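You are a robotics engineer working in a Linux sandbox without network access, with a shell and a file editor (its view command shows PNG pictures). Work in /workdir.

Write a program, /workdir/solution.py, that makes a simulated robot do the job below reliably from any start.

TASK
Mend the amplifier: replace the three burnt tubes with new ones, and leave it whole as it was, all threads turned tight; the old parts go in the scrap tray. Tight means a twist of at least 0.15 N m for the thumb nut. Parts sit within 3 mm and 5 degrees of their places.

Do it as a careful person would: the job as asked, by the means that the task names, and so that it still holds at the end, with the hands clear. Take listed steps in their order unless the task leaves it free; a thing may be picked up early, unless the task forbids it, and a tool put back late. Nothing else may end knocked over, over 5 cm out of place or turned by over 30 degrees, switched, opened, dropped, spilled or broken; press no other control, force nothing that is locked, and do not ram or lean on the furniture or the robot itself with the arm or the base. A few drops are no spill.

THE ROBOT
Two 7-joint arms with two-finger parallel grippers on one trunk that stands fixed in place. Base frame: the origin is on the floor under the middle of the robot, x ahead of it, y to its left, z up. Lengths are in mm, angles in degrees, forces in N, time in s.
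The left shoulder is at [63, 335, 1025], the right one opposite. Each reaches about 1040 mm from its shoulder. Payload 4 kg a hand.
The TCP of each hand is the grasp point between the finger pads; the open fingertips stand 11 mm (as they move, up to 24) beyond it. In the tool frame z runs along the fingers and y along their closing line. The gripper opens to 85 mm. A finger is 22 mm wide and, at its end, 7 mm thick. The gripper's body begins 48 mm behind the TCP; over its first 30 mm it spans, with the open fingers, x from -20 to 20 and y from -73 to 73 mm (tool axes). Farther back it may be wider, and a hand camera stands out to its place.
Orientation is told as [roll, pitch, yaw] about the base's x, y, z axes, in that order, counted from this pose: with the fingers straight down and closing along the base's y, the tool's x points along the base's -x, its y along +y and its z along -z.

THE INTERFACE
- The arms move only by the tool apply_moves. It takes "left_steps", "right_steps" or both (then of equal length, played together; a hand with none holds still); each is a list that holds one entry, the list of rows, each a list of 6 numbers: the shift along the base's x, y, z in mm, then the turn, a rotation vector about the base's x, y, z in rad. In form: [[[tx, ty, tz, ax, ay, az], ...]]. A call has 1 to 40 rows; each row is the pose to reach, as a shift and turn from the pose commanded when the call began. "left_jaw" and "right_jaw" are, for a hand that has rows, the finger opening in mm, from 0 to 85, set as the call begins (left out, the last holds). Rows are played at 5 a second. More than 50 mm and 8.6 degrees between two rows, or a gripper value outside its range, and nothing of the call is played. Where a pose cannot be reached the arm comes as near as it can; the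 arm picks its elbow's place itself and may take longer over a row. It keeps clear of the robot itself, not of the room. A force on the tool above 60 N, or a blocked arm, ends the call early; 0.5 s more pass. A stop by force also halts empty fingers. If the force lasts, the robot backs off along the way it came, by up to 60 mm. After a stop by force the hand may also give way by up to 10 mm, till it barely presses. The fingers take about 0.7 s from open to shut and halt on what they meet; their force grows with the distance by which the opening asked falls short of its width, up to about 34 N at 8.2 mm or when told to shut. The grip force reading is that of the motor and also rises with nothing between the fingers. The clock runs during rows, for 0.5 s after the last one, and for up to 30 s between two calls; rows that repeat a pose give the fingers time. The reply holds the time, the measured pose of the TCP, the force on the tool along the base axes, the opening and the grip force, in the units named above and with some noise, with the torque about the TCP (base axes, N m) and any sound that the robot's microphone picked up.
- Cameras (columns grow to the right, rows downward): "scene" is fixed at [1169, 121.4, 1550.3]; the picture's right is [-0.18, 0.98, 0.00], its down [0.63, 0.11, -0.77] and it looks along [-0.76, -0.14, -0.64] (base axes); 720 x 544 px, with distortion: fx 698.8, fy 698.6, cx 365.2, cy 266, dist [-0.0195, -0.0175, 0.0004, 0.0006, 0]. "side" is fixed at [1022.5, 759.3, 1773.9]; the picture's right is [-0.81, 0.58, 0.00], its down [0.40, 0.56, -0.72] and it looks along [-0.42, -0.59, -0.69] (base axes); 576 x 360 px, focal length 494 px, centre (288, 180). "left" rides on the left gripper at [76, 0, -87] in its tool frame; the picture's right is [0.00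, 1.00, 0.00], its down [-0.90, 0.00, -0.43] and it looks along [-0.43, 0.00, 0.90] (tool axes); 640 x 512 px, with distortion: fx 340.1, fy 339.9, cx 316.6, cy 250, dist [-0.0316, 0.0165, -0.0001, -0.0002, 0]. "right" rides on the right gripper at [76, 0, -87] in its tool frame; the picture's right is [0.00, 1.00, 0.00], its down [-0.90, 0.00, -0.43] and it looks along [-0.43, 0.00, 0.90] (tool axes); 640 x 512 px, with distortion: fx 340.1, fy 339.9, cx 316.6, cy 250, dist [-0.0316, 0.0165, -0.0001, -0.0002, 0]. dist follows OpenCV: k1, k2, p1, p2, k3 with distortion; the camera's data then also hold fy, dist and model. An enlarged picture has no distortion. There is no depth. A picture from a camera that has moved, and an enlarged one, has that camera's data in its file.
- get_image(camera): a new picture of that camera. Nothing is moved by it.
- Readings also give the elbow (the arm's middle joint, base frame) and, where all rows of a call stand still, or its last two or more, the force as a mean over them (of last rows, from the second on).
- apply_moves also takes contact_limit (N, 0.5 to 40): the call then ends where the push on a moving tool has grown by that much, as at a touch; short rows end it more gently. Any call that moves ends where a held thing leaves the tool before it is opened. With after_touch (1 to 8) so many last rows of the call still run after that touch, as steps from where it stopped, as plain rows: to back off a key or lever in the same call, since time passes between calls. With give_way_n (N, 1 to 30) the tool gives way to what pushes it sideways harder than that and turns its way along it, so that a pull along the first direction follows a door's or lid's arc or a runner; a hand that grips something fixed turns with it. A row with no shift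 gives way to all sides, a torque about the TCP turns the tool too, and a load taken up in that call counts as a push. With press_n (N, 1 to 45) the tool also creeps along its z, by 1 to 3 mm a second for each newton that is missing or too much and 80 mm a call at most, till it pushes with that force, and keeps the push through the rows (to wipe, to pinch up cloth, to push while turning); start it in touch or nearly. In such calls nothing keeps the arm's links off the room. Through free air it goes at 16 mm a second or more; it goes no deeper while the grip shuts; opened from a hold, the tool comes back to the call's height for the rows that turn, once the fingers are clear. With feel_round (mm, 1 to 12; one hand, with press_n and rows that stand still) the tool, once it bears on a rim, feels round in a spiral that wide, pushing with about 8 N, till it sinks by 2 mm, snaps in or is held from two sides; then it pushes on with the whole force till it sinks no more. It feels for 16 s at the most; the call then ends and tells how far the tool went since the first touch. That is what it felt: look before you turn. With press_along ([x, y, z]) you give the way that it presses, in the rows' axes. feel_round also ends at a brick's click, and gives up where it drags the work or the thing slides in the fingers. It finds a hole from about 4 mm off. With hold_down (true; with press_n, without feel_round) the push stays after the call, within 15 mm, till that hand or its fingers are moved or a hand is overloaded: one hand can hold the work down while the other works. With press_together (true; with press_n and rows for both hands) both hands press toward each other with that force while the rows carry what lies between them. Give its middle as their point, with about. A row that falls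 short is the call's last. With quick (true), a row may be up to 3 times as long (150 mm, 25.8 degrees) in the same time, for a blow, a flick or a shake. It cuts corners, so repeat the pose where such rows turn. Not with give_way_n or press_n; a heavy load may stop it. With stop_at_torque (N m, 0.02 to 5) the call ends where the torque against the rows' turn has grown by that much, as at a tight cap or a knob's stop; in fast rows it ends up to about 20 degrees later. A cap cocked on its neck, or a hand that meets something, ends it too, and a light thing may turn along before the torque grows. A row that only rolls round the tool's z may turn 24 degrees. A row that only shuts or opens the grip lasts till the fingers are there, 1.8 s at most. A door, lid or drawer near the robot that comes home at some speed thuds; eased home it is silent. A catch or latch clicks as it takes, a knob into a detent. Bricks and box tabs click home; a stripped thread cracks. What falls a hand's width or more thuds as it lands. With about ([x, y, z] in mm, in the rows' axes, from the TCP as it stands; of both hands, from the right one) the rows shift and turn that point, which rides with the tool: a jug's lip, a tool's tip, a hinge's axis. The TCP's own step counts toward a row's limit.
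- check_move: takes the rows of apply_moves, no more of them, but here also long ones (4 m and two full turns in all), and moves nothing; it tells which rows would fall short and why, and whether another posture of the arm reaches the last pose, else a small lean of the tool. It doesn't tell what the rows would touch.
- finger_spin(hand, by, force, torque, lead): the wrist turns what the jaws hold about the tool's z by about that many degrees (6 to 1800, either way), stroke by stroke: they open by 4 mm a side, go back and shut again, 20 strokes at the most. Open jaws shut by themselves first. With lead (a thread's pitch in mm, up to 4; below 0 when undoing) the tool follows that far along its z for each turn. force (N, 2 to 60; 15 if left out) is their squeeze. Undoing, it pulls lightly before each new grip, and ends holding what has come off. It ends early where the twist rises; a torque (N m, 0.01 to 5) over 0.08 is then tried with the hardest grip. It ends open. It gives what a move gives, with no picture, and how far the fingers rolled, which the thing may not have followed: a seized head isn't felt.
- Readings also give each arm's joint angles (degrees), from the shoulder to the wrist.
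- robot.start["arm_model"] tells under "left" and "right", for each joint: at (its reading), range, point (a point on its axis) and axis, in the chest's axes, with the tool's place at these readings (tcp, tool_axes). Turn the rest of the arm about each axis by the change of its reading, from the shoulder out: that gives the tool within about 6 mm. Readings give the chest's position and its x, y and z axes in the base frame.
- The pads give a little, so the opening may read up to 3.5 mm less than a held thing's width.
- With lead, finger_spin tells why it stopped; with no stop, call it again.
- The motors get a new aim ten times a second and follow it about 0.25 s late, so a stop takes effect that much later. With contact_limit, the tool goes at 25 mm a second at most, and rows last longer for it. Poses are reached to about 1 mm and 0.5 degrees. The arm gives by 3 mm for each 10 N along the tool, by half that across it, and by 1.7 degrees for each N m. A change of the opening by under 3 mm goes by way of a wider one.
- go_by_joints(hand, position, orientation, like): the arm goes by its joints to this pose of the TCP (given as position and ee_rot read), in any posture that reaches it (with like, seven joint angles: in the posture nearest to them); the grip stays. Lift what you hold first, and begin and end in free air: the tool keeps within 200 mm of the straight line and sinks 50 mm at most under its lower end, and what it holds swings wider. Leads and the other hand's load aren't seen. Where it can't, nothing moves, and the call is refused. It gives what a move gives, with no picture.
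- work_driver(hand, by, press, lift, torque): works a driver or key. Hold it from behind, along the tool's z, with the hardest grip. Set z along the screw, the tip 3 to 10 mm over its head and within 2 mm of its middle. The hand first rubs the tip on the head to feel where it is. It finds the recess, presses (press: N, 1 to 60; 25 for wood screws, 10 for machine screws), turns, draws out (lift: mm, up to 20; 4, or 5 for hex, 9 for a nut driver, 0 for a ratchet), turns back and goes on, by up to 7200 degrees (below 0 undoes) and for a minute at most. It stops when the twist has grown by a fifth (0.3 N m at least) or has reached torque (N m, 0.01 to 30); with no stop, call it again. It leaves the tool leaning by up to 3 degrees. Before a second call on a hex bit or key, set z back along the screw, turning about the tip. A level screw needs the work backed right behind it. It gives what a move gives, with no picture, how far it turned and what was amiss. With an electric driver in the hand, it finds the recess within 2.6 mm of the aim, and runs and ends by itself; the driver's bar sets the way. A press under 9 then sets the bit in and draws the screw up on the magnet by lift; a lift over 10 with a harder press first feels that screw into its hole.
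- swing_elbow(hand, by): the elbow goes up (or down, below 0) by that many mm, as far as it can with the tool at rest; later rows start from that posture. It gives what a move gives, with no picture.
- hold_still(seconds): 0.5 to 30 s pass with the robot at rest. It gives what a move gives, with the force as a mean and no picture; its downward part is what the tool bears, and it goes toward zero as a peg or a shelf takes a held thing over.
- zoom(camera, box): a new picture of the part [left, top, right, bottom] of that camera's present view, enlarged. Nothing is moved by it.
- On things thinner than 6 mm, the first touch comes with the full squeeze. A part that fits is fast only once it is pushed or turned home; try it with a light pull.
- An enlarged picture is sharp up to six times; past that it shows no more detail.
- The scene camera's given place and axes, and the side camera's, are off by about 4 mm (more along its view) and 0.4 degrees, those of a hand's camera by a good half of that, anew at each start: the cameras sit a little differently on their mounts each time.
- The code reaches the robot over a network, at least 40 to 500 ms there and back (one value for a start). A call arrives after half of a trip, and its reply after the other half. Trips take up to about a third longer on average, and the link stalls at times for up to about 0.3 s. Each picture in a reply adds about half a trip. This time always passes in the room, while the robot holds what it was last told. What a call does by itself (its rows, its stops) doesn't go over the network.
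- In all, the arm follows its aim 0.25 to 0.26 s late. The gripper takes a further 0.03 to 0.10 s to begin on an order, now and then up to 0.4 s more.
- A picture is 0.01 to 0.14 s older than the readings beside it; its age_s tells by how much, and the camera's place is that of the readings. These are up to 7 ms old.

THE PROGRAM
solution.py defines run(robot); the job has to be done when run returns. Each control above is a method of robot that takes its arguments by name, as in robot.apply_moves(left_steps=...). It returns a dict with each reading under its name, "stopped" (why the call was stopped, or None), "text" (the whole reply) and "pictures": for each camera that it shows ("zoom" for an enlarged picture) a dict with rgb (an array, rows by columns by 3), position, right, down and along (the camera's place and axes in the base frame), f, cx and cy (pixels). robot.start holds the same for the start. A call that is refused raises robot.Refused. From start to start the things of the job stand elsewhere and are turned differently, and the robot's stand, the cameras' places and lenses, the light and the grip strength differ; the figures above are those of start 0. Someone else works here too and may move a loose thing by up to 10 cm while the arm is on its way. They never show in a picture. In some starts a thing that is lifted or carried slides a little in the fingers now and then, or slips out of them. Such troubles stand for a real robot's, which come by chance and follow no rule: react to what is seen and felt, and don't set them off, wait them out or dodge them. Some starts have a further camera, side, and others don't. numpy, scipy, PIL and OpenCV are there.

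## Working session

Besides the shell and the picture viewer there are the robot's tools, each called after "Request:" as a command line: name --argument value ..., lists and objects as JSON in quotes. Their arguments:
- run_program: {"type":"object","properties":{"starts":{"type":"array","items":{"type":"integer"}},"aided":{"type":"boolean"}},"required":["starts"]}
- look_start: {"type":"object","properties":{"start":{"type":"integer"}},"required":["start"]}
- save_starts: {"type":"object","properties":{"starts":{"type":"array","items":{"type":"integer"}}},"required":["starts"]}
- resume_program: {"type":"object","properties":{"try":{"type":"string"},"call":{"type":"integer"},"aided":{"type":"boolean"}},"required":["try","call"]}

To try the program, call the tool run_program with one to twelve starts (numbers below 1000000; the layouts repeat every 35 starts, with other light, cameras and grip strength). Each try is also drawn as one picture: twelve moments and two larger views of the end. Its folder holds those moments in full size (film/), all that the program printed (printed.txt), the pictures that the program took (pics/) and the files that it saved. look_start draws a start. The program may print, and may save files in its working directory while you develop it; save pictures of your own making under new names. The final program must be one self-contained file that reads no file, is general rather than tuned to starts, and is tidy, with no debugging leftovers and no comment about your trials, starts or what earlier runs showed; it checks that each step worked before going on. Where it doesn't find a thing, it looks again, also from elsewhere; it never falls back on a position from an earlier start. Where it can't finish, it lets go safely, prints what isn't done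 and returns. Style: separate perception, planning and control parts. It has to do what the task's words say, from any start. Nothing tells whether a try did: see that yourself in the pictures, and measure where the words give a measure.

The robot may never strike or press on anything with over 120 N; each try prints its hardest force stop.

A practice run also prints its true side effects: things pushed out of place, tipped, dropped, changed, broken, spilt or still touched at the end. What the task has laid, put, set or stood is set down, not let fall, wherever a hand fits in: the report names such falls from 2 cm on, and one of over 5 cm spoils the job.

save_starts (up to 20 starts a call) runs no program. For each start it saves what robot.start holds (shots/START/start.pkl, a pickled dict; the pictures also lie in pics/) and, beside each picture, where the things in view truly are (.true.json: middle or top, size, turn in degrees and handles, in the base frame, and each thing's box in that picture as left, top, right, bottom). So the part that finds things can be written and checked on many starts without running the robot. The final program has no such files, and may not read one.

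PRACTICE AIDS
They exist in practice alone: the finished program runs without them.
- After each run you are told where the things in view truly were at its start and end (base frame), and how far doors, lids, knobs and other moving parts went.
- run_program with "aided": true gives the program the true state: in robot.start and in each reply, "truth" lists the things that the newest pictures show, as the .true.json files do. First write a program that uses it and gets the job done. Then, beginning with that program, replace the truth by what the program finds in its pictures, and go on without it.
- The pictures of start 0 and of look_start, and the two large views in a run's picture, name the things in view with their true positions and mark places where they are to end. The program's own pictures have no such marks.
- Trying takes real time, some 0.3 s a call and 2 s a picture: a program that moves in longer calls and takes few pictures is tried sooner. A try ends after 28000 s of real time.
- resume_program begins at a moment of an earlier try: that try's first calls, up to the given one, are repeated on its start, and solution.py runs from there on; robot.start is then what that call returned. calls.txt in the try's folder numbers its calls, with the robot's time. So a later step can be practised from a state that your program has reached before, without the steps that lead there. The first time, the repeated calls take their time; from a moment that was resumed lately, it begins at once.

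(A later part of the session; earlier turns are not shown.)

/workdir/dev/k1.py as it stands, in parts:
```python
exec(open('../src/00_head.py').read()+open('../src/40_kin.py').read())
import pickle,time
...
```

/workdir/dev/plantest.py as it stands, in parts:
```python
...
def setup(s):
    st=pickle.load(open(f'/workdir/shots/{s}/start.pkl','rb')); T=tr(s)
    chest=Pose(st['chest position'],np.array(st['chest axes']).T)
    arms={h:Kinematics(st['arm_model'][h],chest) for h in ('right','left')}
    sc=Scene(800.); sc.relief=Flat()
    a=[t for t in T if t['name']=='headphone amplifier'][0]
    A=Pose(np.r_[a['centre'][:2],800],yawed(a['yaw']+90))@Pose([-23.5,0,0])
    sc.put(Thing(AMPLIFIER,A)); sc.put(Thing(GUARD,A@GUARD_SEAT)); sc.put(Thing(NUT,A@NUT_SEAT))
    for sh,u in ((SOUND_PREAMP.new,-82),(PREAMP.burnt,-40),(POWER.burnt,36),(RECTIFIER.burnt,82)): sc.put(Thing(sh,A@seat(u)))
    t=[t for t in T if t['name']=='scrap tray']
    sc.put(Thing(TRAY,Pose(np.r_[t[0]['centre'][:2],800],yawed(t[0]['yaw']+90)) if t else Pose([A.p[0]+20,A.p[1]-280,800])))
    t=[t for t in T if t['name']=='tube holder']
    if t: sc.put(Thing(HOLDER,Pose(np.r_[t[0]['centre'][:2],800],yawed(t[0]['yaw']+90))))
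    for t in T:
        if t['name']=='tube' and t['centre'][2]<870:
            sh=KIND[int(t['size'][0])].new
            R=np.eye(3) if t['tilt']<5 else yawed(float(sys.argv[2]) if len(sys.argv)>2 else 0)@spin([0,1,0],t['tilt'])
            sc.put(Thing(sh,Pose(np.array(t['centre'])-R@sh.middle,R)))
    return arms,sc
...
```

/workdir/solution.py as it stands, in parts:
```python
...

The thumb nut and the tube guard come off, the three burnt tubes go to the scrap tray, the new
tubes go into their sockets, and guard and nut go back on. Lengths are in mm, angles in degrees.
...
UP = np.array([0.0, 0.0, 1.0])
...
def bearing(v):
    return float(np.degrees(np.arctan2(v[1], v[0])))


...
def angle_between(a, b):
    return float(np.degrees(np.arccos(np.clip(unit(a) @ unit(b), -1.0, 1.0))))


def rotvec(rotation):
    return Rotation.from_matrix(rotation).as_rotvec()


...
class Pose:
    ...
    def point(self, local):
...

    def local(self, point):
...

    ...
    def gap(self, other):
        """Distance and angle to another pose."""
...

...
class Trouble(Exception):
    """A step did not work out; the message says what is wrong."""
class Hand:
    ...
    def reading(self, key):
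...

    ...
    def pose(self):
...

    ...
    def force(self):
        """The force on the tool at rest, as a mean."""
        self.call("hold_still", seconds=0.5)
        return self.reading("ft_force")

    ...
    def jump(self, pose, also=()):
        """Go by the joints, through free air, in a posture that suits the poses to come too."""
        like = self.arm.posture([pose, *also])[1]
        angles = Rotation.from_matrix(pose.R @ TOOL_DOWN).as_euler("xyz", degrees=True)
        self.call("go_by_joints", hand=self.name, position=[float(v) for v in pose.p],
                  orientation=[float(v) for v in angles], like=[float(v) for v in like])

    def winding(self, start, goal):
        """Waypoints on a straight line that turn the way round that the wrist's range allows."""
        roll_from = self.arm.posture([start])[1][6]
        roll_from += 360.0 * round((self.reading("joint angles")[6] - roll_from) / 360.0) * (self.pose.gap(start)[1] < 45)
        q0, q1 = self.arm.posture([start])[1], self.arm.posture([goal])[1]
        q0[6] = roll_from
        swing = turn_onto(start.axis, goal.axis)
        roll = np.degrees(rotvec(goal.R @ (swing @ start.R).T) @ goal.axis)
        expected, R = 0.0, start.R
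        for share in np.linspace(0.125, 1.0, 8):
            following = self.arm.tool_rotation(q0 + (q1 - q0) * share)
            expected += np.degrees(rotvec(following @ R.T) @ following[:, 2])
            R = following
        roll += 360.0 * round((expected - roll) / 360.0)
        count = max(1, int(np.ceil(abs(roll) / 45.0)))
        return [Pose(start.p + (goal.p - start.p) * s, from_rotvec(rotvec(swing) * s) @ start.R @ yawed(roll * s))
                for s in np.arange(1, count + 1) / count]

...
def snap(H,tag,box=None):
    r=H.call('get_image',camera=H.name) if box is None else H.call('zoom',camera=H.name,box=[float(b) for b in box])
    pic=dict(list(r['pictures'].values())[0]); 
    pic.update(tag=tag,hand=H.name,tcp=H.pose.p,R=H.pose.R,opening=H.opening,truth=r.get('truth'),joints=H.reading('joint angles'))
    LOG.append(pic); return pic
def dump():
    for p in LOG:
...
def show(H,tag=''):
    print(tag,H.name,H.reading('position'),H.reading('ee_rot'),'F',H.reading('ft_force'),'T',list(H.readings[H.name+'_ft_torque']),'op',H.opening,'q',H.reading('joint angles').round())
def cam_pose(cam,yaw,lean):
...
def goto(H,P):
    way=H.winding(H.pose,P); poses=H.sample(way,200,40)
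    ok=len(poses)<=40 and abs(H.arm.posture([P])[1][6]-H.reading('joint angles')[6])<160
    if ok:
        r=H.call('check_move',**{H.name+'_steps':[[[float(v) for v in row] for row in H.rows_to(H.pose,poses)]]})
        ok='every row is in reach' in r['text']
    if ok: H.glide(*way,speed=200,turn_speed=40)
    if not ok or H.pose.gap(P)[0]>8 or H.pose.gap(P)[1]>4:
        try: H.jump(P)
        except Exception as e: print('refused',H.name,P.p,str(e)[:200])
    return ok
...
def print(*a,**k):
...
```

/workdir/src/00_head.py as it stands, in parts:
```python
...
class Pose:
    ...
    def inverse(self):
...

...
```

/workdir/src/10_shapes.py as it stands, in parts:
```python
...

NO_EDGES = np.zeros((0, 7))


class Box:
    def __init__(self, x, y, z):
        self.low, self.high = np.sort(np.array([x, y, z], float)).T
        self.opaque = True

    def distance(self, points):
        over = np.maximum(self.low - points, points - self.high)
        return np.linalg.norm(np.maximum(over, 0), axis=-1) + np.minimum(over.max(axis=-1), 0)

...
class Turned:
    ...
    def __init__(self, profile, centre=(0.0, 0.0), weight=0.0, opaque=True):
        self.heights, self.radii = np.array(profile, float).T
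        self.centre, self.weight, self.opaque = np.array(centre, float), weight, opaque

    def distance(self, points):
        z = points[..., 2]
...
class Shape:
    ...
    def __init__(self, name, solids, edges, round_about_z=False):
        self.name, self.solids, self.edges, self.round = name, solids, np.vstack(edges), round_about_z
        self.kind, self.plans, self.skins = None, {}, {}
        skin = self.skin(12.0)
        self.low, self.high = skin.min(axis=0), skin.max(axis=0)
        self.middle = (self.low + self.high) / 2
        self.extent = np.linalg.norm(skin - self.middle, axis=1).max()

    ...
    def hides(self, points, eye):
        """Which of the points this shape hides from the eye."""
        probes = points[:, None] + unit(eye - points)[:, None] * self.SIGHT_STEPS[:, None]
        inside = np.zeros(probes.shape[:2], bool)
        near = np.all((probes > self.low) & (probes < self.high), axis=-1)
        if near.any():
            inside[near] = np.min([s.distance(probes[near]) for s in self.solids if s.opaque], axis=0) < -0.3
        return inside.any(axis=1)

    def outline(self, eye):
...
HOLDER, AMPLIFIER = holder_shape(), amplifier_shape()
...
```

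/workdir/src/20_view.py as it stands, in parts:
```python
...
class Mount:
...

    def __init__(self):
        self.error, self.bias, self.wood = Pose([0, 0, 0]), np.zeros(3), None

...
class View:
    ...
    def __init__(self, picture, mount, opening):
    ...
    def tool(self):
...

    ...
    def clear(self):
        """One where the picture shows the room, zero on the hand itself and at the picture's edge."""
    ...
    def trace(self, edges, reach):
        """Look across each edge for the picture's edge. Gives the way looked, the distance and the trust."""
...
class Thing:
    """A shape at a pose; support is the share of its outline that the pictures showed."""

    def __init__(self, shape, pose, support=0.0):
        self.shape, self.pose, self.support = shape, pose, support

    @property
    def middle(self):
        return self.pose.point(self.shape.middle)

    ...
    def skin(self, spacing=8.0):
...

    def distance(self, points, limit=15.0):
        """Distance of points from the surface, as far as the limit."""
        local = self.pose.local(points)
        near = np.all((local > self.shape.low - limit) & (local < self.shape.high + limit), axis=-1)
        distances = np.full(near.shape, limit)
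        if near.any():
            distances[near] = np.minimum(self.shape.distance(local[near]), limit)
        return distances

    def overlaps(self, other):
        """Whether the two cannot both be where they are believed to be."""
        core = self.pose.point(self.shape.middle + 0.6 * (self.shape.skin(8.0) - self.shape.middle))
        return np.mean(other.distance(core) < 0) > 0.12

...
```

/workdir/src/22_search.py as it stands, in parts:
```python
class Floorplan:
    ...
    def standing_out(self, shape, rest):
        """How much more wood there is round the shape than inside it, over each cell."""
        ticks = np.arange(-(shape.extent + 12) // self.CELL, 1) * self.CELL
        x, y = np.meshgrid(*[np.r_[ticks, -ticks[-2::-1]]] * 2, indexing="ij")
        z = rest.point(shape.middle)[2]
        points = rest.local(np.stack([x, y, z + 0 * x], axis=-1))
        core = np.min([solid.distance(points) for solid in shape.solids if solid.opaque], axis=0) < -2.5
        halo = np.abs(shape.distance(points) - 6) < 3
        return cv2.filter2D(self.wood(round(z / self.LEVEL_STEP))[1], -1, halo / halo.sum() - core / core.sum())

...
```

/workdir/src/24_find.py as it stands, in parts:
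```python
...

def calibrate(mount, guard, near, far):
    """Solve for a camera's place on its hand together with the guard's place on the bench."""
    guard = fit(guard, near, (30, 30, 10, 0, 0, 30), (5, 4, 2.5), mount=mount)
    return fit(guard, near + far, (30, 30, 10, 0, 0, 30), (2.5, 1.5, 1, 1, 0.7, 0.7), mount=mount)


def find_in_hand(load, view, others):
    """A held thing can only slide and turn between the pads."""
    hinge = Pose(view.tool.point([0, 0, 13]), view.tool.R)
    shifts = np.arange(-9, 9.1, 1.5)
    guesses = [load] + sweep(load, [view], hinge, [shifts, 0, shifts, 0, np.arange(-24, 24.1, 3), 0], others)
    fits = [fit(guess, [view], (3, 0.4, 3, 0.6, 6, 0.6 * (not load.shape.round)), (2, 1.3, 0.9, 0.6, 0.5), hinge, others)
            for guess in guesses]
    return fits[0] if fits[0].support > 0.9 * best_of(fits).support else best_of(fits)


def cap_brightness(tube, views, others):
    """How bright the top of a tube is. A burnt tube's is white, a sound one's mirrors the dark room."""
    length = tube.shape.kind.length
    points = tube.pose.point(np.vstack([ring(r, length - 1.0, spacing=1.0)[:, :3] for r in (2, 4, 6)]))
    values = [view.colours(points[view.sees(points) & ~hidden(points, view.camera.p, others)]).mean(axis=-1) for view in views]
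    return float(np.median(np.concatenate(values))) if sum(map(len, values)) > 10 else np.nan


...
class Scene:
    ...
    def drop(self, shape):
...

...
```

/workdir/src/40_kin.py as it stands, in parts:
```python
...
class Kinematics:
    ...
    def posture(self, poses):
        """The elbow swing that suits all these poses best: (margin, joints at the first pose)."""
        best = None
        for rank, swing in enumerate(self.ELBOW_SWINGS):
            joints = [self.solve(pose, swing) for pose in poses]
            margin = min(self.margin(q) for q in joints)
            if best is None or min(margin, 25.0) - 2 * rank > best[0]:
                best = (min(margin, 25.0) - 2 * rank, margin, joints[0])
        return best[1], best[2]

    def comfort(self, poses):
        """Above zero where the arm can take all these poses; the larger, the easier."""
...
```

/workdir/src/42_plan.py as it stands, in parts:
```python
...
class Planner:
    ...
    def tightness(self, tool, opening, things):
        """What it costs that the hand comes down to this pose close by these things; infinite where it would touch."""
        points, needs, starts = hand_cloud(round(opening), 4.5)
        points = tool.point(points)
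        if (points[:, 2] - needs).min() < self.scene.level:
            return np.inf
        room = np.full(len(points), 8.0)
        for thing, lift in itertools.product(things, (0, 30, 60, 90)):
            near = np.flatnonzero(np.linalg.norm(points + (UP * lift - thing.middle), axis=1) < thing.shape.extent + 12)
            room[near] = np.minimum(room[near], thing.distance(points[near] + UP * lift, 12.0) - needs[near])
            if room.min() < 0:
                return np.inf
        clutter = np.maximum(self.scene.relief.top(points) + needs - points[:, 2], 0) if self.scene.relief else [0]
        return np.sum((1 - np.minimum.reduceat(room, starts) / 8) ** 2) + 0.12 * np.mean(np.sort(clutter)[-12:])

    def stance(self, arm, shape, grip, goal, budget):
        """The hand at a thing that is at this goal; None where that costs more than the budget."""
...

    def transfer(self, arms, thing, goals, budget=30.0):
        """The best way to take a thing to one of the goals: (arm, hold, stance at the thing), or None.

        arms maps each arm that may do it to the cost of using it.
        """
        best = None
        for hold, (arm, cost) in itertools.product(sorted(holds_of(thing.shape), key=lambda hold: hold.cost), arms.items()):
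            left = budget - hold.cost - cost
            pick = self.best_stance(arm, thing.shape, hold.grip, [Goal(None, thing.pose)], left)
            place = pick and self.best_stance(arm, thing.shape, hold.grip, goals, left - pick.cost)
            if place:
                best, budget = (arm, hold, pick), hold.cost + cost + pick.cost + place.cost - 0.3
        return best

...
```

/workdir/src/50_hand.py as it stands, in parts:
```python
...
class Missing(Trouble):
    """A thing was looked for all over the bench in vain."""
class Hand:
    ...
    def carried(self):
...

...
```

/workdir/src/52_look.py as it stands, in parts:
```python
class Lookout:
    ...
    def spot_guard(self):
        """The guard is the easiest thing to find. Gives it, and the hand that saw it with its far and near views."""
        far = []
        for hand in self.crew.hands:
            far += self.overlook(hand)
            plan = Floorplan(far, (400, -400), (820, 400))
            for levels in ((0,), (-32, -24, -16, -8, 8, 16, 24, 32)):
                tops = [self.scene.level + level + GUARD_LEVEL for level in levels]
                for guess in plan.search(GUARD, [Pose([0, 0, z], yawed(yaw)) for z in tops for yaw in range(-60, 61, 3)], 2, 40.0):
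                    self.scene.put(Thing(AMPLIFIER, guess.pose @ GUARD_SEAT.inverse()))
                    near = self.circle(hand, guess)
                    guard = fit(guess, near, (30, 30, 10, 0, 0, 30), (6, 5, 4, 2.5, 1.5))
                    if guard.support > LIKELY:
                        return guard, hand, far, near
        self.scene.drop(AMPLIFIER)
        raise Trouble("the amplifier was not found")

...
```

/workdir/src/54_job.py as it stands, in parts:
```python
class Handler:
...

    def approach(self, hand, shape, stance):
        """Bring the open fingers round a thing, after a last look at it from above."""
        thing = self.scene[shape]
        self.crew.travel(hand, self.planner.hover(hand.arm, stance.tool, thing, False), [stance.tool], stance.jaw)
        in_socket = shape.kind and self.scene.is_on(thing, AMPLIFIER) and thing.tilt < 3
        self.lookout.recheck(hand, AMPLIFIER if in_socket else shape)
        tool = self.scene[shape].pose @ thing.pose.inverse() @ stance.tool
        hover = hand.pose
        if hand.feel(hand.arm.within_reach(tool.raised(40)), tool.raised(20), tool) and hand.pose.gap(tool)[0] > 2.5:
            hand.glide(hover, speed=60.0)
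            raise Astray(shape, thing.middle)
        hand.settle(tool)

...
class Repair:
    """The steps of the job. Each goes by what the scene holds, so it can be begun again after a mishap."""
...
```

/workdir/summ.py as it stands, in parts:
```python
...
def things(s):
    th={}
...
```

```bash
cd /workdir && python - <<'E'
s=open('src/10_shapes.py').read()
s=s.replace('''        self.centre, self.weight, self.opaque = np.array(centre, float), weight, opaque
''','''        self.centre, self.weight, self.opaque = np.array(centre, float), weight, opaque
        self.low, self.high = (np.r_[self.centre + side * self.radii.max(), self.heights[end]] for side, end in ((-1, 0), (1, -1)))
''')
s=s.replace('''    def distance(self, points):
        return np.min([solid.distance(points) for solid in self.solids], axis=0)
''','''    def distance(self, points, limit, opaque_only=False):
        """Distance of points from the surface, as far as the limit."""
        distances = np.full(points.shape[:-1], float(limit))
        near = within(points, self.low - limit, self.high + limit)
        if near.any():
            points, found = points[near], distances[near]
            low, high = points.min(axis=0) - limit, points.max(axis=0) + limit
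            for solid in self.solids:
                if (solid.opaque or not opaque_only) and (solid.low < high).all() and (solid.high > low).all():
                    close = within(points, solid.low - limit, solid.high + limit)
                    if close.any():
                        found[close] = np.minimum(found[close], solid.distance(points[close]))
            distances[near] = found
        return distances
''')
s=s.replace('''        inside = np.zeros(probes.shape[:2], bool)
        near = np.all((probes > self.low) & (probes < self.high), axis=-1)
        if near.any():
            inside[near] = np.min([s.distance(probes[near]) for s in self.solids if s.opaque], axis=0) < -0.3
        return inside.any(axis=1)
''','''        return (self.distance(probes, 0.0, opaque_only=True) < -0.3).any(axis=1)
''')
s=s.replace('''NO_EDGES = np.zeros((0, 7))
''','''NO_EDGES = np.zeros((0, 7))


def within(points, low, high):
    x, y, z = points[..., 0], points[..., 1], points[..., 2]
    return (x > low[0]) & (x < high[0]) & (y > low[1]) & (y < high[1]) & (z > low[2]) & (z < high[2])
''')
s=s.replace('''        skin = self.skin(12.0)
        self.low, self.high = skin.min(axis=0), skin.max(axis=0)
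''','''        self.low, self.high = np.min([s.low for s in solids], axis=0), np.max([s.high for s in solids], axis=0)
''').replace("np.linalg.norm(skin - self.middle, axis=1).max()","np.linalg.norm(self.skin(12.0) - self.middle, axis=1).max()")
open('src/10_shapes.py','w').write(s)
s=open('src/20_view.py').read()
a=s.index('        """Distance of points from the surface, as far as the limit."""'); b=s.index('    def overlaps')
s=s[:a]+"        return self.shape.distance(self.pose.local(points), limit)\n\n"+s[b:]
open('src/20_view.py','w').write(s)
s=open('src/22_search.py').read()
s=s.replace("core = np.min([solid.distance(points) for solid in shape.solids if solid.opaque], axis=0) < -2.5","core = shape.distance(points, 0.0, opaque_only=True) < -2.5").replace("shape.distance(points) - 6","shape.distance(points, 10.0) - 6")
open('src/22_search.py','w').write(s)
s=open('src/40_kin.py').read()
s=s.replace('''                best = (min(margin, 25.0) - 2 * rank, margin, joints[0])
''','''                best = (min(margin, 25.0) - 2 * rank, margin, joints[0])
            if margin > 23.0:
                break
''')
open('src/40_kin.py','w').write(s)
s=open('src/42_plan.py').read()
s=s.replace('''        room = np.full(len(points), 8.0)
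        for thing, lift in itertools.product(things, (0, 30, 60, 90)):
            near = np.flatnonzero(np.linalg.norm(points + (UP * lift - thing.middle), axis=1) < thing.shape.extent + 12)
            room[near] = np.minimum(room[near], thing.distance(points[near] + UP * lift, 12.0) - needs[near])
            if room.min() < 0:
                return np.inf
''','''        room, swept = np.full(len(points), 8.0), points + UP * np.array([0, 30, 60, 90])[:, None, None]
        for thing in things:
            near = np.nonzero(within(swept, thing.middle - thing.shape.extent - 12, thing.middle + thing.shape.extent + 12))
            np.minimum.at(room, near[1], thing.distance(swept[near], 12.0) - needs[near[1]])
            if room.min() < 0:
                return np.inf
''')
open('src/42_plan.py','w').write(s)
E
time python dev/plantest.py "[0,31]"
cat > dev/trace.py <<'E'


# ---------------- development only
import builtins, pickle, time, traceback
np.set_printoptions(precision=1, suppress=True, linewidth=200)
LOG = []; STATE = {"t": 0.0, "truth": [], "repair": None, "where": ""}
def log(*a):
    with open("log.txt", "a") as f: builtins.print(f"{STATE['t']:.0f}", *a, file=f)
def pk(t): return (t.shape.name, t.pose.p.copy(), t.pose.R.copy(), float(t.support))
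def true_name(shape):
    if shape.kind: return ("burnt tube" if shape is shape.kind.burnt else "tube"), round(2 * shape.high[0])
    return {"guard": "tube guard", "amplifier": "headphone amplifier"}.get(shape.name, shape.name), None
def err(t):
    name, size = true_name(t.shape)
    c = [u for u in STATE["truth"] if u["name"] == name and (size is None or abs(u["size"][0] - size) < 1.1)]
    if not c: return ""
    u = min(c, key=lambda u: np.linalg.norm(u["centre"] - t.middle))
    m = t.pose.point([23.5, 0, 80]) if t.shape is AMPLIFIER else t.middle
    return f"ERR{m - u['centre']} tilt{u['tilt']}"
def st(t): return "None" if t is None else f"<{t.shape.name} {t.middle} tilt{t.tilt:.0f} b{bearing(t.pose.axis) if t.tilt > 5 else t.pose.yaw:.1f} s{t.support:.2f} {err(t)}>"
def wrap(owner, name, after=None, before=None):
    old = owner[name] if isinstance(owner, dict) else getattr(owner, name)
    def new(*a, **k):
        if before: before(*a, **k)
        t0 = time.process_time()
        r = old(*a, **k)
        STATE["dt"] = time.process_time() - t0
        if after: after(r, *a, **k)
        return r
    if isinstance(owner, dict): owner[name] = new
    else: setattr(owner, name, new)
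def called(r, hand, control, **k):
    STATE["t"] = r.get("time_s", STATE["t"])
    if r.get("truth") and r.get("pictures"): STATE["truth"] = [u for u in r["truth"] if "centre" in u]
    extra = [l for l in r["text"].split("\n") if l.startswith(("heard", "fingers rolled", "the left tool went", "the right tool went"))]
    s = r.get("stopped") or ""
    if control == "check_move" and "every row" not in r["text"]: log("  CHECK", r["text"][:260].replace("\n", " "))
    if control == "go_by_joints": log("  JUMP", hand.name, hand.reading("joint angles"))
    if extra or (s and "changed by as much" not in s): log("  ", control, hand.name, extra, s[:110], hand.pose.p, hand.opening)
    if r.get("pictures") and control in ("zoom", "get_image"):
        pic = dict(next(iter(r["pictures"].values())))
        pic["png"] = cv2.imencode(".png", pic.pop("rgb"))[1]
        stack = [f.name for f in traceback.extract_stack() if f.name not in ("new", "called", "call", "picture", "look", "<listcomp>", "<genexpr>")]
        pic.update(hand=hand.name, opening=hand.opening, truth=r.get("truth"), tag="/".join(stack[-3:]), t=STATE["t"], tool=(hand.pose.p, hand.pose.R),
                   load=hand.load and pk(hand.load), scene=[pk(t) for t in STATE["repair"].scene.things.values()], level=STATE["repair"].scene.level)
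        LOG.append(pic)
wrap(Hand, "call", called)
G = globals()
wrap(G, "find", lambda r, shape, *a, **k: log(f" find#{len(LOG)} {STATE['dt']:.0f}s", shape.name, *map(st, r[:3])))
wrap(G, "confirm", lambda r, thing, *a: log(f" confirm#{len(LOG) - 1}", st(r), "moved", r.pose.p - thing.pose.p))
wrap(G, "calibrate", lambda r, mount, g, near, far: log(" calibrate", len(near), st(r), mount.error.p, np.degrees(rotvec(mount.error.R)).round(2).tolist()))
wrap(G, "find_in_hand", lambda r, load, view, o: log(f" inhand#{len(LOG) - 1}", st(r), "foot", (r.pose.p - load.pose.p) @ view.tool.R, f"ang{load.pose.gap(r.pose)[1]:.1f}", "prior", err(load)))
wrap(G, "cap_brightness", lambda r, tube, *a: log(" cap", tube.shape.name, r))
wrap(Lookout, "measure", lambda r, self, hand, shape: log(f" measure#{len(LOG)}", st(r), "local", self.scene[AMPLIFIER].pose.local(r.pose.p), f"{r.tilt:.1f}"))
wrap(Planner, "transfer", lambda r, self, arms, thing, goals: log(f" plan {STATE['dt']:.0f}s", thing.shape.name, len(goals), r and (f"arm{r[0].outward:.0f} lean{angle_between(r[1].grip.axis, -UP):.0f} c{r[1].cost:.1f}+{r[2].cost:.1f} jaw{r[2].jaw:.0f} tilt{angle_between(r[2].tool.axis, -UP):.0f}")))
wrap(Handler, "carry", lambda r, self, shape, goals: log(" over", shape.name, r[0].name, r[1].tool.p, f"tilt{angle_between(r[1].tool.axis, -UP):.0f} c{r[1].cost:.1f} jaw{r[1].jaw:.0f} op{r[0].opening}", r[0].reading("joint angles").round()))
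wrap(Handler, "approach", lambda r, self, hand, shape, stance: log(" at", shape.name, hand.name, hand.pose.p, hand.reading("joint angles").round()))
wrap(Handler, "lower", lambda r, self, hand, stance, *a, **k: log(" lowered", hand.pose.p - stance.tool.p))
wrap(Handler, "release", before=lambda self, hand, jaw, pose=None: log(" release", hand.load.shape.name, hand.carried().pose.p - pose.p if pose else "", hand.reading("ft_force")))
wrap(Repair, "plug_in", lambda r, self, hand, stance: log(" plugged", r, hand.pose.p - stance.tool.p))
wrap(Repair, "resists", lambda r, self, hand: log(" resists", r, hand.reading("ft_torque").round(2).tolist()))
wrap(Repair, "attempt", lambda r, self, what, *a: r or log("FAILED", self.undone[-1]), lambda self, what, *a: log("STEP", what))
def troubled(self, *a):
    Exception.__init__(self, *a); log("TROUBLE", type(self).__name__, *a, [f.name for f in traceback.extract_stack()[-7:-1] if f.name not in ("new", "__init__")])
Trouble.__init__ = troubled
def run(robot):
    repair = STATE["repair"] = Repair(robot)
    t0 = time.process_time()
    try:
        repair.run()
    except Exception:
        log(traceback.format_exc()); builtins.print("CRASH", traceback.format_exc()[-300:])
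    finally:
        log("END cpu", time.process_time() - t0)
        pickle.dump((LOG, {h.name: (h.mount.error.p, h.mount.error.R, h.mount.bias, h.mount.wood) for h in repair.crew.hands}), open("log.pkl", "wb"))
E
cat > build.sh <<'E'
#!/bin/sh
cd /workdir
if [ "$1" = dev ]; then cat src/*.py dev/trace.py > solution.py; else cat src/*.py > solution.py; fi
python -c "import solution" && wc -l solution.py
E
chmod +x build.sh; ./build.sh dev; python -m pyflakes solution.py 2>&1 | head
```

```text
0: [thunut R h0 2.2/4.5 3s] [gua R h15 0.1/0.9 0s] [burrec L h12 0.2/1.1 3s] [burpow R h12 0.3/1.3 3s] [burpre R h20 0.5/3.1 8s] [newrec L h12 0.0/0.2 0s] [newpow L h12 0.0/0.2 1s] [newpre L h78 0.2/3.4 1s] [gua R h15 0.4/0.1 0s] [thunut R h0 4.5/2.2 1s]
31: [thunut L h0 2.0/3.1 3s] [gua R h15 0.1/0.6 0s] [burrec L h12 0.2/1.1 3s] [burpow L h12 0.3/1.3 4s] [burpre R h45 2.2/1.0 25s] [newpow L h12 0.0/0.2 1s] [newpre L h12 0.0/0.3 0s] [new recti NONE] [new recti NONE] [newrec L h90 0.0/1.3 0s] [newrec L h45 1.2/2.7 2s] [gua R h15 0.1/0.1 0s] [thunut L h0 3.1/2.0 2s]
2079 solution.py
python3.13: No module named pyflakes
real	1m3.334s
user	1m3.447s
sys	0m0.072s
```

```bash
cd /workdir && python - <<'E'
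s=open('src/52_look.py').read()
s=s.replace('''                    self.scene.put(Thing(AMPLIFIER, guess.pose @ GUARD_SEAT.inverse()))
''','''                    self.scene.put(Thing(AMPLIFIER, self.scene.put(guess).pose @ GUARD_SEAT.inverse()))
''').replace('''        self.scene.drop(AMPLIFIER)
        raise Trouble("the amplifier was not found")''','''        self.scene.things.clear()
        raise Missing("the amplifier was not found")''')
open('src/52_look.py','w').write(s)
E
./build.sh dev; wc -l src/*
```

```text
2079 solution.py
  115 src/00_head.py
  242 src/10_shapes.py
  266 src/20_view.py
  113 src/22_search.py
  166 src/24_find.py
  102 src/40_kin.py
  250 src/42_plan.py
  200 src/50_hand.py
  217 src/52_look.py
  333 src/54_job.py
 2004 total
```

Request:
run_program --starts '[1,0]' --aided true

```text
start 1: the program ran to its end; ended at 219 s after 87 calls; force stops 0; side effects: none; picture: runs/015_start1/film.png
truly, at the start (base frame, mm): headphone amplifier middle [588.0, -15.0, 880.0], turned -90.0 degrees; tube guard middle [564.0, -14.0, 938.0], turned -90.0 degrees; tube middle [681.0, 365.0, 839.0], turned 74.0 degrees; tube middle [634.0, 171.0, 851.0], turned -58.0 degrees; tube middle [509.0, 277.0, 826.0], turned -104.0 degrees; tube middle [564.0, -96.0, 879.0], turned -90.0 degrees; thumb nut middle [564.0, -14.0, 951.0], turned -90.0 degrees; burnt tube middle [565.0, 68.0, 892.0], turned -90.0 degrees; burnt tube middle [565.0, 22.0, 890.0], turned -90.0 degrees; burnt tube middle [564.0, -54.0, 879.0], turned -90.0 degrees; tamp scrap top [581.0, -261.0, 804.0], turned -97.0 degrees; tube holder middle [592.0, 241.0, 813.0], turned -83.0 degrees; scrap tray middle [581.0, -261.0, 815.0], turned -97.0 degrees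; rechargeable battery middle [746.0, 118.0, 811.0], turned -89.0 degrees; rechargeable battery middle [746.0, 184.0, 811.0], turned -90.0 degrees
truly, at the end (base frame, mm): headphone amplifier middle [588.0, -15.0, 880.0], turned -90.0 degrees; tube guard middle [564.0, -14.0, 938.0], turned -90.0 degrees; tube middle [681.0, 365.0, 839.0], turned 74.0 degrees; tube middle [634.0, 171.0, 851.0], turned -58.0 degrees; tube middle [509.0, 277.0, 826.0], turned -104.0 degrees; tube middle [564.0, -96.0, 879.0], turned -90.0 degrees; thumb nut middle [564.0, -14.0, 954.0], turned -141.0 degrees; burnt tube middle [565.0, 68.0, 892.0], turned -90.0 degrees; burnt tube middle [565.0, 22.0, 890.0], turned -90.0 degrees; burnt tube middle [564.0, -54.0, 879.0], turned -90.0 degrees; tamp scrap top [581.0, -261.0, 804.0], turned -97.0 degrees; memory stick middle [741.0, -97.0, 807.0], turned -90.0 degrees; rechargeable battery middle [746.0, 118.0, 811.0], turned -89.0 degrees; memory stick middle [791.0, -97.0, 807.0], turned -90.0 degrees; scrap tray middle [581.0, -261.0, 815.0], turned -97.0 degrees; rechargeable battery middle [781.0, 117.0, 811.0], turned -91.0 degrees
truly, parts that move: test rig power switch turns from 0 (shut) to 24 (open) degrees: -0 at the start, -0 to -0 on the way, -0 at the end; test rig test button slides from 0 (shut) to 3 (open) mm: -0 at the start, -0 to -0 on the way, -0 at the end; test rig stop button slides from 0 (shut) to 3 (open) mm: -0 at the start, -0 to -0 on the way, -0 at the end; battery tester test button slides from 0 (shut) to 3 (open) mm: -0 at the start, -0 to -0 on the way, -0 at the end; tester cradle contact spring slides from 0 (shut) to 2 (open) mm: -0 at the start, -0 to -0 on the way, -0 at the end
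CRASH y, **options)["stopped"] or ""
           ~~~~~~~~~^^^^^^^^^^^^^^^^^^^^^^^^^^^^^^^^^^^^^^^^^^^^^^^^^^^^^^^^^^^^^^^^^^^^^^^^^^^^^^^^^^^^
  File "solution.py", line 2032, in new
    if after: after(r, *a, **k)
              ~~~~~^^^^^^^^^^^^
TypeError: called() got multiple values for argument 'hand'

start 0: the program ran to its end; ended at 219 s after 91 calls; force stops 0; side effects: none; picture: runs/015_start0/film.png
truly, at the start (base frame, mm): headphone amplifier middle [625.0, -8.0, 880.0], turned -85.0 degrees; tube guard middle [601.0, -10.0, 938.0], turned -85.0 degrees; tube middle [604.0, 236.0, 839.0], turned -160.0 degrees; tube middle [565.0, 304.0, 837.0], turned -54.0 degrees; tube middle [614.0, 301.0, 811.0], turned -102.0 degrees; tube middle [608.0, -91.0, 879.0], turned -85.0 degrees; thumb nut middle [601.0, -10.0, 951.0], turned -85.0 degrees; burnt tube middle [594.0, 72.0, 892.0], turned -85.0 degrees; burnt tube middle [598.0, 26.0, 890.0], turned -85.0 degrees; burnt tube middle [605.0, -50.0, 879.0], turned -85.0 degrees; tamp scrap top [625.0, -281.0, 804.0], turned -82.0 degrees; scrap tray middle [625.0, -281.0, 815.0], turned -82.0 degrees
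truly, at the end (base frame, mm): headphone amplifier middle [625.0, -8.0, 880.0], turned -85.0 degrees; tube guard middle [601.0, -10.0, 938.0], turned -85.0 degrees; tube middle [604.0, 236.0, 839.0], turned -160.0 degrees; tube middle [565.0, 304.0, 837.0], turned -54.0 degrees; tube middle [614.0, 301.0, 811.0], turned -102.0 degrees; tube middle [608.0, -91.0, 879.0], turned -85.0 degrees; thumb nut middle [601.0, -10.0, 953.0], turned -66.0 degrees; burnt tube middle [594.0, 72.0, 892.0], turned -85.0 degrees; burnt tube middle [598.0, 26.0, 890.0], turned -85.0 degrees; burnt tube middle [605.0, -50.0, 879.0], turned -85.0 degrees; tamp scrap top [625.0, -281.0, 804.0], turned -82.0 degrees; memory stick middle [791.0, -96.0, 807.0], turned -90.0 degrees; rechargeable battery middle [796.0, 118.0, 811.0], turned -89.0 degrees; memory stick middle [841.0, -96.0, 807.0], turned -90.0 degrees; rechargeable battery middle [831.0, 117.0, 811.0], turned -91.0 degrees; tube holder middle [670.0, 247.0, 813.0], turned -104.0 degrees
truly, parts that move: battery tester test button slides from 0 (shut) to 3 (open) mm: -0 at the start, -0 to -0 on the way, -0 at the end; tester cradle contact spring slides from 0 (shut) to 2 (open) mm: -0 at the start, -0 to -0 on the way, -0 at the end
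CRASH y, **options)["stopped"] or ""
           ~~~~~~~~~^^^^^^^^^^^^^^^^^^^^^^^^^^^^^^^^^^^^^^^^^^^^^^^^^^^^^^^^^^^^^^^^^^^^^^^^^^^^^^^^^^^^
  File "solution.py", line 2032, in new
    if after: after(r, *a, **k)
              ~~~~~^^^^^^^^^^^^
TypeError: called() got multiple values for argument 'hand'
```

```bash
cd /workdir && sed -i 's/^def called(r, hand, control, \*\*k):/def called(r, hand, control, \/, **k):/; s/    def new(\*a, \*\*k):/    def new(*a, **k):/' dev/trace.py && cat runs/015_start1/log.txt | cut -c1-330 | head -30;  cat runs/015_start0/log.txt | cut -c1-330 | head -22
```

```text
0 STEP find the amplifier
41  calibrate 4 <guard [564.6 -14.  938. ] tilt0 b-0.2 s0.67 ERR[ 0.6  0.  -0. ] tilt0> [-0.6  0.9  0.9] [-0.03, -0.02, -0.12]
105  calibrate 4 <guard [564.7 -15.  936.9] tilt0 b-0.3 s0.59 ERR[ 0.7 -1.  -1.1] tilt0> [1.  1.  2.8] [-0.02, -0.02, -0.05]
105  find#28 2s scrap tray <scrap tray [ 579.4 -262.3  814.4] tilt0 b-6.8 s0.50 >
105  find#28 10s tube holder <tube holder [592.3 241.5 812.8] tilt0 b6.5 s0.73 ERR[ 0.3  0.5 -0.2] tilt0>
105  find#28 2s new rectifier tube <new rectifier tube [681.3 365.  839.3] tilt0 b0.0 s0.60 ERR[ 0.3 -0.   0.3] tilt0>
105  find#28 1s new power tube <new power tube [634.7 172.  851.1] tilt0 b-0.0 s0.51 ERR[0.7 1.  0.1] tilt0>
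105  find#28 1s new preamp tube <new preamp tube [509.5 277.4 826.2] tilt0 b-0.0 s0.57 ERR[0.5 0.4 0.2] tilt0>
105 STEP take off the thumb nut
105  plan 3s thumb nut 6 arm1 lean0 c0.0+2.0 jaw42 tilt0
133  confirm#28 <thumb nut [564.3 -14.2 950.2] tilt0 b-0.2 s0.52 ERR[ 0.3 -0.2 -0.8] tilt0> moved [-0.3 -0.3  0. ]
140  at thumb nut left [564.1 -14.1 969.1] [ 23.  48. -30.  52.  22.  84. 135.]
142 Traceback (most recent call last):
  File "solution.py", line 2074, in run
    repair.run()
    ~~~~~~~~~~^^
  File "solution.py", line 1793, in run
    if self.attempt("find the amplifier", self.lookout.survey) and self.attempt("take off the thumb nut", self.take_off_nut):
                                                                   ~~~~~~~~~~~~^^^^^^^^^^^^^^^^^^^^^^^^^^^^^^^^^^^^^^^^^^^^^
  File "solution.py", line 2030, in new
    r = old(*a, **k)
  File "solution.py", line 1810, in attempt
    step(*arguments)
    ~~~~^^^^^^^^^^^^
  File "solution.py", line 1855, in take_off_nut
    self.unscrew()
    ~~~~~~~~~~~~^^
  File "solution.py", line 1876, in unscrew
    stopped = self.spin_nut(hand, -1, force=20 if count < 4 else 34)
  File "solution.py", line 1871, in spin_nut
0 STEP find the amplifier
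40  calibrate 4 <guard [601.3 -10.3 939.2] tilt0 b4.9 s0.66 ERR[ 0.3 -0.3  1.2] tilt0> [-2.3  0.3 -3.5] [-0.01, -0.04, 0.03]
103  calibrate 4 <guard [601.8  -9.6 939.1] tilt0 b5.0 s0.64 ERR[0.8 0.4 1.1] tilt0> [-1.1 -0.1  2.3] [0.02, 0.13, -0.02]
103  find#28 2s scrap tray <scrap tray [ 623.4 -283.6  815.6] tilt0 b8.3 s0.56 >
103  find#28 11s tube holder <tube holder [669.5 246.3 813.5] tilt0 b-13.9 s0.71 ERR[-0.5 -0.7  0.5] tilt0>
103  find#28 2s new rectifier tube <new rectifier tube [604.1 235.7 840. ] tilt0 b0.0 s0.59 ERR[ 0.1 -0.3  1. ] tilt0>
103  find#28 1s new power tube <new power tube [565.3 303.  838.1] tilt0 b0.0 s0.66 ERR[ 0.3 -1.   1.1] tilt0>
103  find#28 8s new preamp tube <new preamp tube [ 841.  -189.9  812. ] tilt92 b-1.8 s0.23 ERR[233.  -98.9 -67. ] tilt0> <new preamp tube [691.7 300.8 840.7] tilt0 b-0.0 s0.17 ERR[77.7 -0.2 29.7] tilt90> <new preamp tube [818.4 303.1 813.3] tilt91 b87.7 s0.15 ERR[204.4   2.1   2.3] tilt90>
103 STEP take off the thumb nut
103  plan 3s thumb nut 6 arm-1 lean0 c0.0+2.2 jaw42 tilt0
142  confirm#28 <thumb nut [601.2 -10.4 951.4] tilt0 b4.9 s0.50 ERR[ 0.2 -0.4  0.4] tilt0> moved [-0.2 -0.  -0. ]
148  at thumb nut right [601.4  -9.5 969.9] [ 18.  53. -40.  45.  31.  89. 140.]
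151 Traceback (most recent call last):
  File "solution.py", line 2074, in run
    repair.run()
    ~~~~~~~~~~^^
  File "solution.py", line 1793, in run
    if self.attempt("find the amplifier", self.lookout.survey) and self.attempt("take off the thumb nut", self.take_off_nut):
                                                                   ~~~~~~~~~~~~^^^^^^^^^^^^^^^^^^^^^^^^^^^^^^^^^^^^^^^^^^^^^
  File "solution.py", line 2030, in new
    r = old(*a, **k)
  File "solution.py", line 1810, in attempt
```

```bash
cd /workdir && ./build.sh dev
```

```text
2079 solution.py
```

Request:
run_program --starts '[1,0,19,34]' --aided true

```text
start 1: the program ran to its end; ended at 1375 s after 357 calls; force stops 0; side effects: none; picture: runs/016_start1/film.png
truly, at the start (base frame, mm): headphone amplifier middle [588.0, -15.0, 880.0], turned -90.0 degrees; tube guard middle [564.0, -14.0, 938.0], turned -90.0 degrees; tube middle [681.0, 365.0, 839.0], turned 74.0 degrees; tube middle [634.0, 171.0, 851.0], turned -58.0 degrees; tube middle [509.0, 277.0, 826.0], turned -104.0 degrees; tube middle [564.0, -96.0, 879.0], turned -90.0 degrees; thumb nut middle [564.0, -14.0, 951.0], turned -90.0 degrees; burnt tube middle [565.0, 68.0, 892.0], turned -90.0 degrees; burnt tube middle [565.0, 22.0, 890.0], turned -90.0 degrees; burnt tube middle [564.0, -54.0, 879.0], turned -90.0 degrees; tamp scrap top [581.0, -261.0, 804.0], turned -97.0 degrees; tube holder middle [592.0, 241.0, 813.0], turned -83.0 degrees; scrap tray middle [581.0, -261.0, 815.0], turned -97.0 degrees; rechargeable battery middle [746.0, 118.0, 811.0], turned -89.0 degrees; rechargeable battery middle [746.0, 184.0, 811.0], turned -90.0 degrees
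truly, at the end (base frame, mm): headphone amplifier middle [588.0, -15.0, 880.0], turned -90.0 degrees; tube guard middle [564.0, -14.0, 938.0], turned -90.0 degrees; tube middle [681.0, 365.0, 839.0], turned 74.0 degrees; tube middle [634.0, 171.0, 851.0], turned -58.0 degrees; tube middle [509.0, 277.0, 826.0], turned -104.0 degrees; tube middle [564.0, -96.0, 879.0], turned -90.0 degrees; thumb nut middle [530.0, 429.0, 807.0], turned 90.0 degrees; burnt tube middle [565.0, 68.0, 892.0], turned -90.0 degrees; burnt tube middle [565.0, 22.0, 890.0], turned -90.0 degrees; burnt tube middle [564.0, -54.0, 879.0], turned -90.0 degrees; tamp scrap top [581.0, -261.0, 804.0], turned -97.0 degrees; scrap tray middle [581.0, -261.0, 815.0], turned -97.0 degrees; tube holder middle [592.0, 241.0, 813.0], turned -83.0 degrees
truly, parts that move: test rig power switch turns from 0 (shut) to 24 (open) degrees: -0 at the start, -0 to -0 on the way, -0 at the end; test rig test button slides from 0 (shut) to 3 (open) mm: -0 at the start, -0 to -0 on the way, -0 at the end; test rig stop button slides from 0 (shut) to 3 (open) mm: -0 at the start, -0 to -0 on the way, -0 at the end; battery tester test button slides from 0 (shut) to 3 (open) mm: -0 at the start, -0 to -0 on the way, -0 at the end; tester cradle contact spring slides from 0 (shut) to 2 (open) mm: -0 at the start, -0 to -0 on the way, -0 at the end
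Not done:
take off the thumb nut: the amplifier was not found

start 0: the program ran to its end; ended at 1023 s after 277 calls; force stops 0; side effects: tamp nut on the floor; picture: runs/016_start0/film.png
truly, at the start (base frame, mm): headphone amplifier middle [625.0, -8.0, 880.0], turned -85.0 degrees; tube guard middle [601.0, -10.0, 938.0], turned -85.0 degrees; tube middle [604.0, 236.0, 839.0], turned -160.0 degrees; tube middle [565.0, 304.0, 837.0], turned -54.0 degrees; tube middle [614.0, 301.0, 811.0], turned -102.0 degrees; tube middle [608.0, -91.0, 879.0], turned -85.0 degrees; thumb nut middle [601.0, -10.0, 951.0], turned -85.0 degrees; burnt tube middle [594.0, 72.0, 892.0], turned -85.0 degrees; burnt tube middle [598.0, 26.0, 890.0], turned -85.0 degrees; burnt tube middle [605.0, -50.0, 879.0], turned -85.0 degrees; tamp scrap top [625.0, -281.0, 804.0], turned -82.0 degrees; scrap tray middle [625.0, -281.0, 815.0], turned -82.0 degrees
truly, at the end (base frame, mm): headphone amplifier middle [625.0, -8.0, 880.0], turned -85.0 degrees; tube guard middle [601.0, -10.0, 938.0], turned -85.0 degrees; tube middle [604.0, 236.0, 839.0], turned -160.0 degrees; tube middle [565.0, 304.0, 837.0], turned -54.0 degrees; tube middle [614.0, 301.0, 811.0], turned -102.0 degrees; tube middle [608.0, -91.0, 879.0], turned -85.0 degrees; thumb nut middle [344.0, -438.0, 7.0], turned 176.0 degrees; burnt tube middle [594.0, 72.0, 892.0], turned -85.0 degrees; burnt tube middle [598.0, 26.0, 890.0], turned -85.0 degrees; burnt tube middle [605.0, -50.0, 879.0], turned -85.0 degrees; tamp scrap top [625.0, -281.0, 804.0], turned -82.0 degrees; scrap tray middle [625.0, -281.0, 815.0], turned -82.0 degrees
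truly, parts that move: battery tester test button slides from 0 (shut) to 3 (open) mm: -0 at the start, -0 to -0 on the way, -0 at the end; tester cradle contact spring slides from 0 (shut) to 2 (open) mm: -0 at the start, -0 to -0 on the way, -0 at the end; test rig power switch turns from 0 (shut) to 24 (open) degrees: -0 at the start, -0 to -0 on the way, -0 at the end; test rig test button slides from 0 (shut) to 3 (open) mm: -0 at the start, -0 to -0 on the way, -0 at the end; test rig stop button slides from 0 (shut) to 3 (open) mm: -0 at the start, -0 to -0 on the way, -0 at the end
Not done:
take off the thumb nut: the amplifier was not found

start 19: the program ran to its end; ended at 408 s after 117 calls; force stops 0; side effects: none; picture: runs/016_start19/film.png
truly, at the start (base frame, mm): headphone amplifier middle [675.0, -55.0, 880.0], turned -97.0 degrees; tube guard middle [651.0, -52.0, 938.0], turned -97.0 degrees; tube middle [648.0, 346.0, 839.0], turned 129.0 degrees; tube middle [659.0, 153.0, 851.0], turned -21.0 degrees; tube middle [794.0, 206.0, 826.0], turned 73.0 degrees; tube middle [641.0, -134.0, 879.0], turned -97.0 degrees; thumb nut middle [651.0, -52.0, 951.0], turned -97.0 degrees; burnt tube middle [660.0, 29.0, 892.0], turned -97.0 degrees; burnt tube middle [655.0, -17.0, 890.0], turned -97.0 degrees; burnt tube middle [646.0, -92.0, 879.0], turned -97.0 degrees; tamp scrap top [714.0, -330.0, 804.0], turned -86.0 degrees
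truly, at the end (base frame, mm): headphone amplifier middle [674.0, -55.0, 880.0], turned -97.0 degrees; tube guard middle [651.0, -52.0, 938.0], turned -97.0 degrees; tube middle [648.0, 346.0, 839.0], turned 129.0 degrees; tube middle [659.0, 153.0, 851.0], turned -21.0 degrees; tube middle [794.0, 206.0, 826.0], turned 73.0 degrees; tube middle [641.0, -134.0, 879.0], turned -97.0 degrees; thumb nut middle [716.0, -58.0, 858.0], turned 82.0 degrees; burnt tube middle [660.0, 29.0, 892.0], turned -97.0 degrees; burnt tube middle [655.0, -17.0, 890.0], turned -97.0 degrees; burnt tube middle [646.0, -92.0, 879.0], turned -97.0 degrees; tamp scrap top [714.0, -330.0, 804.0], turned -86.0 degrees
truly, parts that move: battery tester test button slides from 0 (shut) to 3 (open) mm: -0 at the start, -0 to -0 on the way, -0 at the end; tester cradle contact spring slides from 0 (shut) to 2 (open) mm: -0 at the start, -0 to -0 on the way, -0 at the end
Not done:
take off the thumb nut: no way was found to take hold of the thumb nut

start 34: the program ran to its end; ended at 1431 s after 511 calls; force stops 0; side effects: none; picture: runs/016_start34/film.png
truly, at the start (base frame, mm): headphone amplifier middle [644.0, -10.0, 880.0], turned -99.0 degrees; tube guard middle [621.0, -6.0, 938.0], turned -99.0 degrees; tube middle [698.0, 197.0, 816.0], turned 87.0 degrees; tube middle [730.0, 268.0, 814.0], turned -120.0 degrees; tube middle [679.0, 392.0, 826.0], turned 77.0 degrees; tube middle [608.0, -87.0, 879.0], turned -99.0 degrees; thumb nut middle [621.0, -6.0, 951.0], turned -99.0 degrees; burnt tube middle [633.0, 75.0, 892.0], turned -99.0 degrees; burnt tube middle [626.0, 30.0, 890.0], turned -99.0 degrees; burnt tube middle [615.0, -46.0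, 879.0], turned -99.0 degrees; tamp scrap top [614.0, -272.0, 804.0], turned -95.0 degrees; tube holder middle [628.0, 267.0, 813.0], turned -107.0 degrees; scrap tray middle [614.0, -272.0, 815.0], turned -95.0 degrees; rechargeable battery middle [785.0, 126.0, 811.0], turned -88.0 degrees; rechargeable battery middle [783.0, 192.0, 811.0], turned -89.0 degrees
truly, at the end (base frame, mm): headphone amplifier middle [644.0, -10.0, 880.0], turned -99.0 degrees; tube guard middle [686.0, -36.0, 898.0], turned -98.0 degrees; tube middle [698.0, 197.0, 816.0], turned 87.0 degrees; tube middle [730.0, 268.0, 814.0], turned -120.0 degrees; tube middle [679.0, 392.0, 826.0], turned 77.0 degrees; tube middle [608.0, -87.0, 879.0], turned -99.0 degrees; thumb nut middle [681.0, -16.0, 858.0], turned -44.0 degrees; burnt tube middle [633.0, 75.0, 892.0], turned -99.0 degrees; burnt tube middle [626.0, 30.0, 890.0], turned -99.0 degrees; burnt tube middle [614.0, -46.0, 879.0], turned -99.0 degrees; tamp scrap top [614.0, -272.0, 804.0], turned -95.0 degrees; scrap tray middle [614.0, -272.0, 815.0], turned -95.0 degrees
truly, parts that move: test rig power switch turns from 0 (shut) to 24 (open) degrees: -0 at the start, -0 to -0 on the way, -0 at the end; battery tester test button slides from 0 (shut) to 3 (open) mm: -0 at the start, -0 to -0 on the way, -0 at the end; tester cradle contact spring slides from 0 (shut) to 2 (open) mm: -0 at the start, -0 to -0 on the way, -0 at the end; test rig test button slides from 0 (shut) to 3 (open) mm: -0 at the start, -0 to -0 on the way, -0 at the end; test rig stop button slides from 0 (shut) to 3 (open) mm: -0 at the start, -0 to -0 on the way, -0 at the end
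Not done:
take off the guard: the right arm refused go_by_joints: it found no way there; nothing moved
put the guard back: the right arm refused go_by_joints: it found no way there; nothing moved
```

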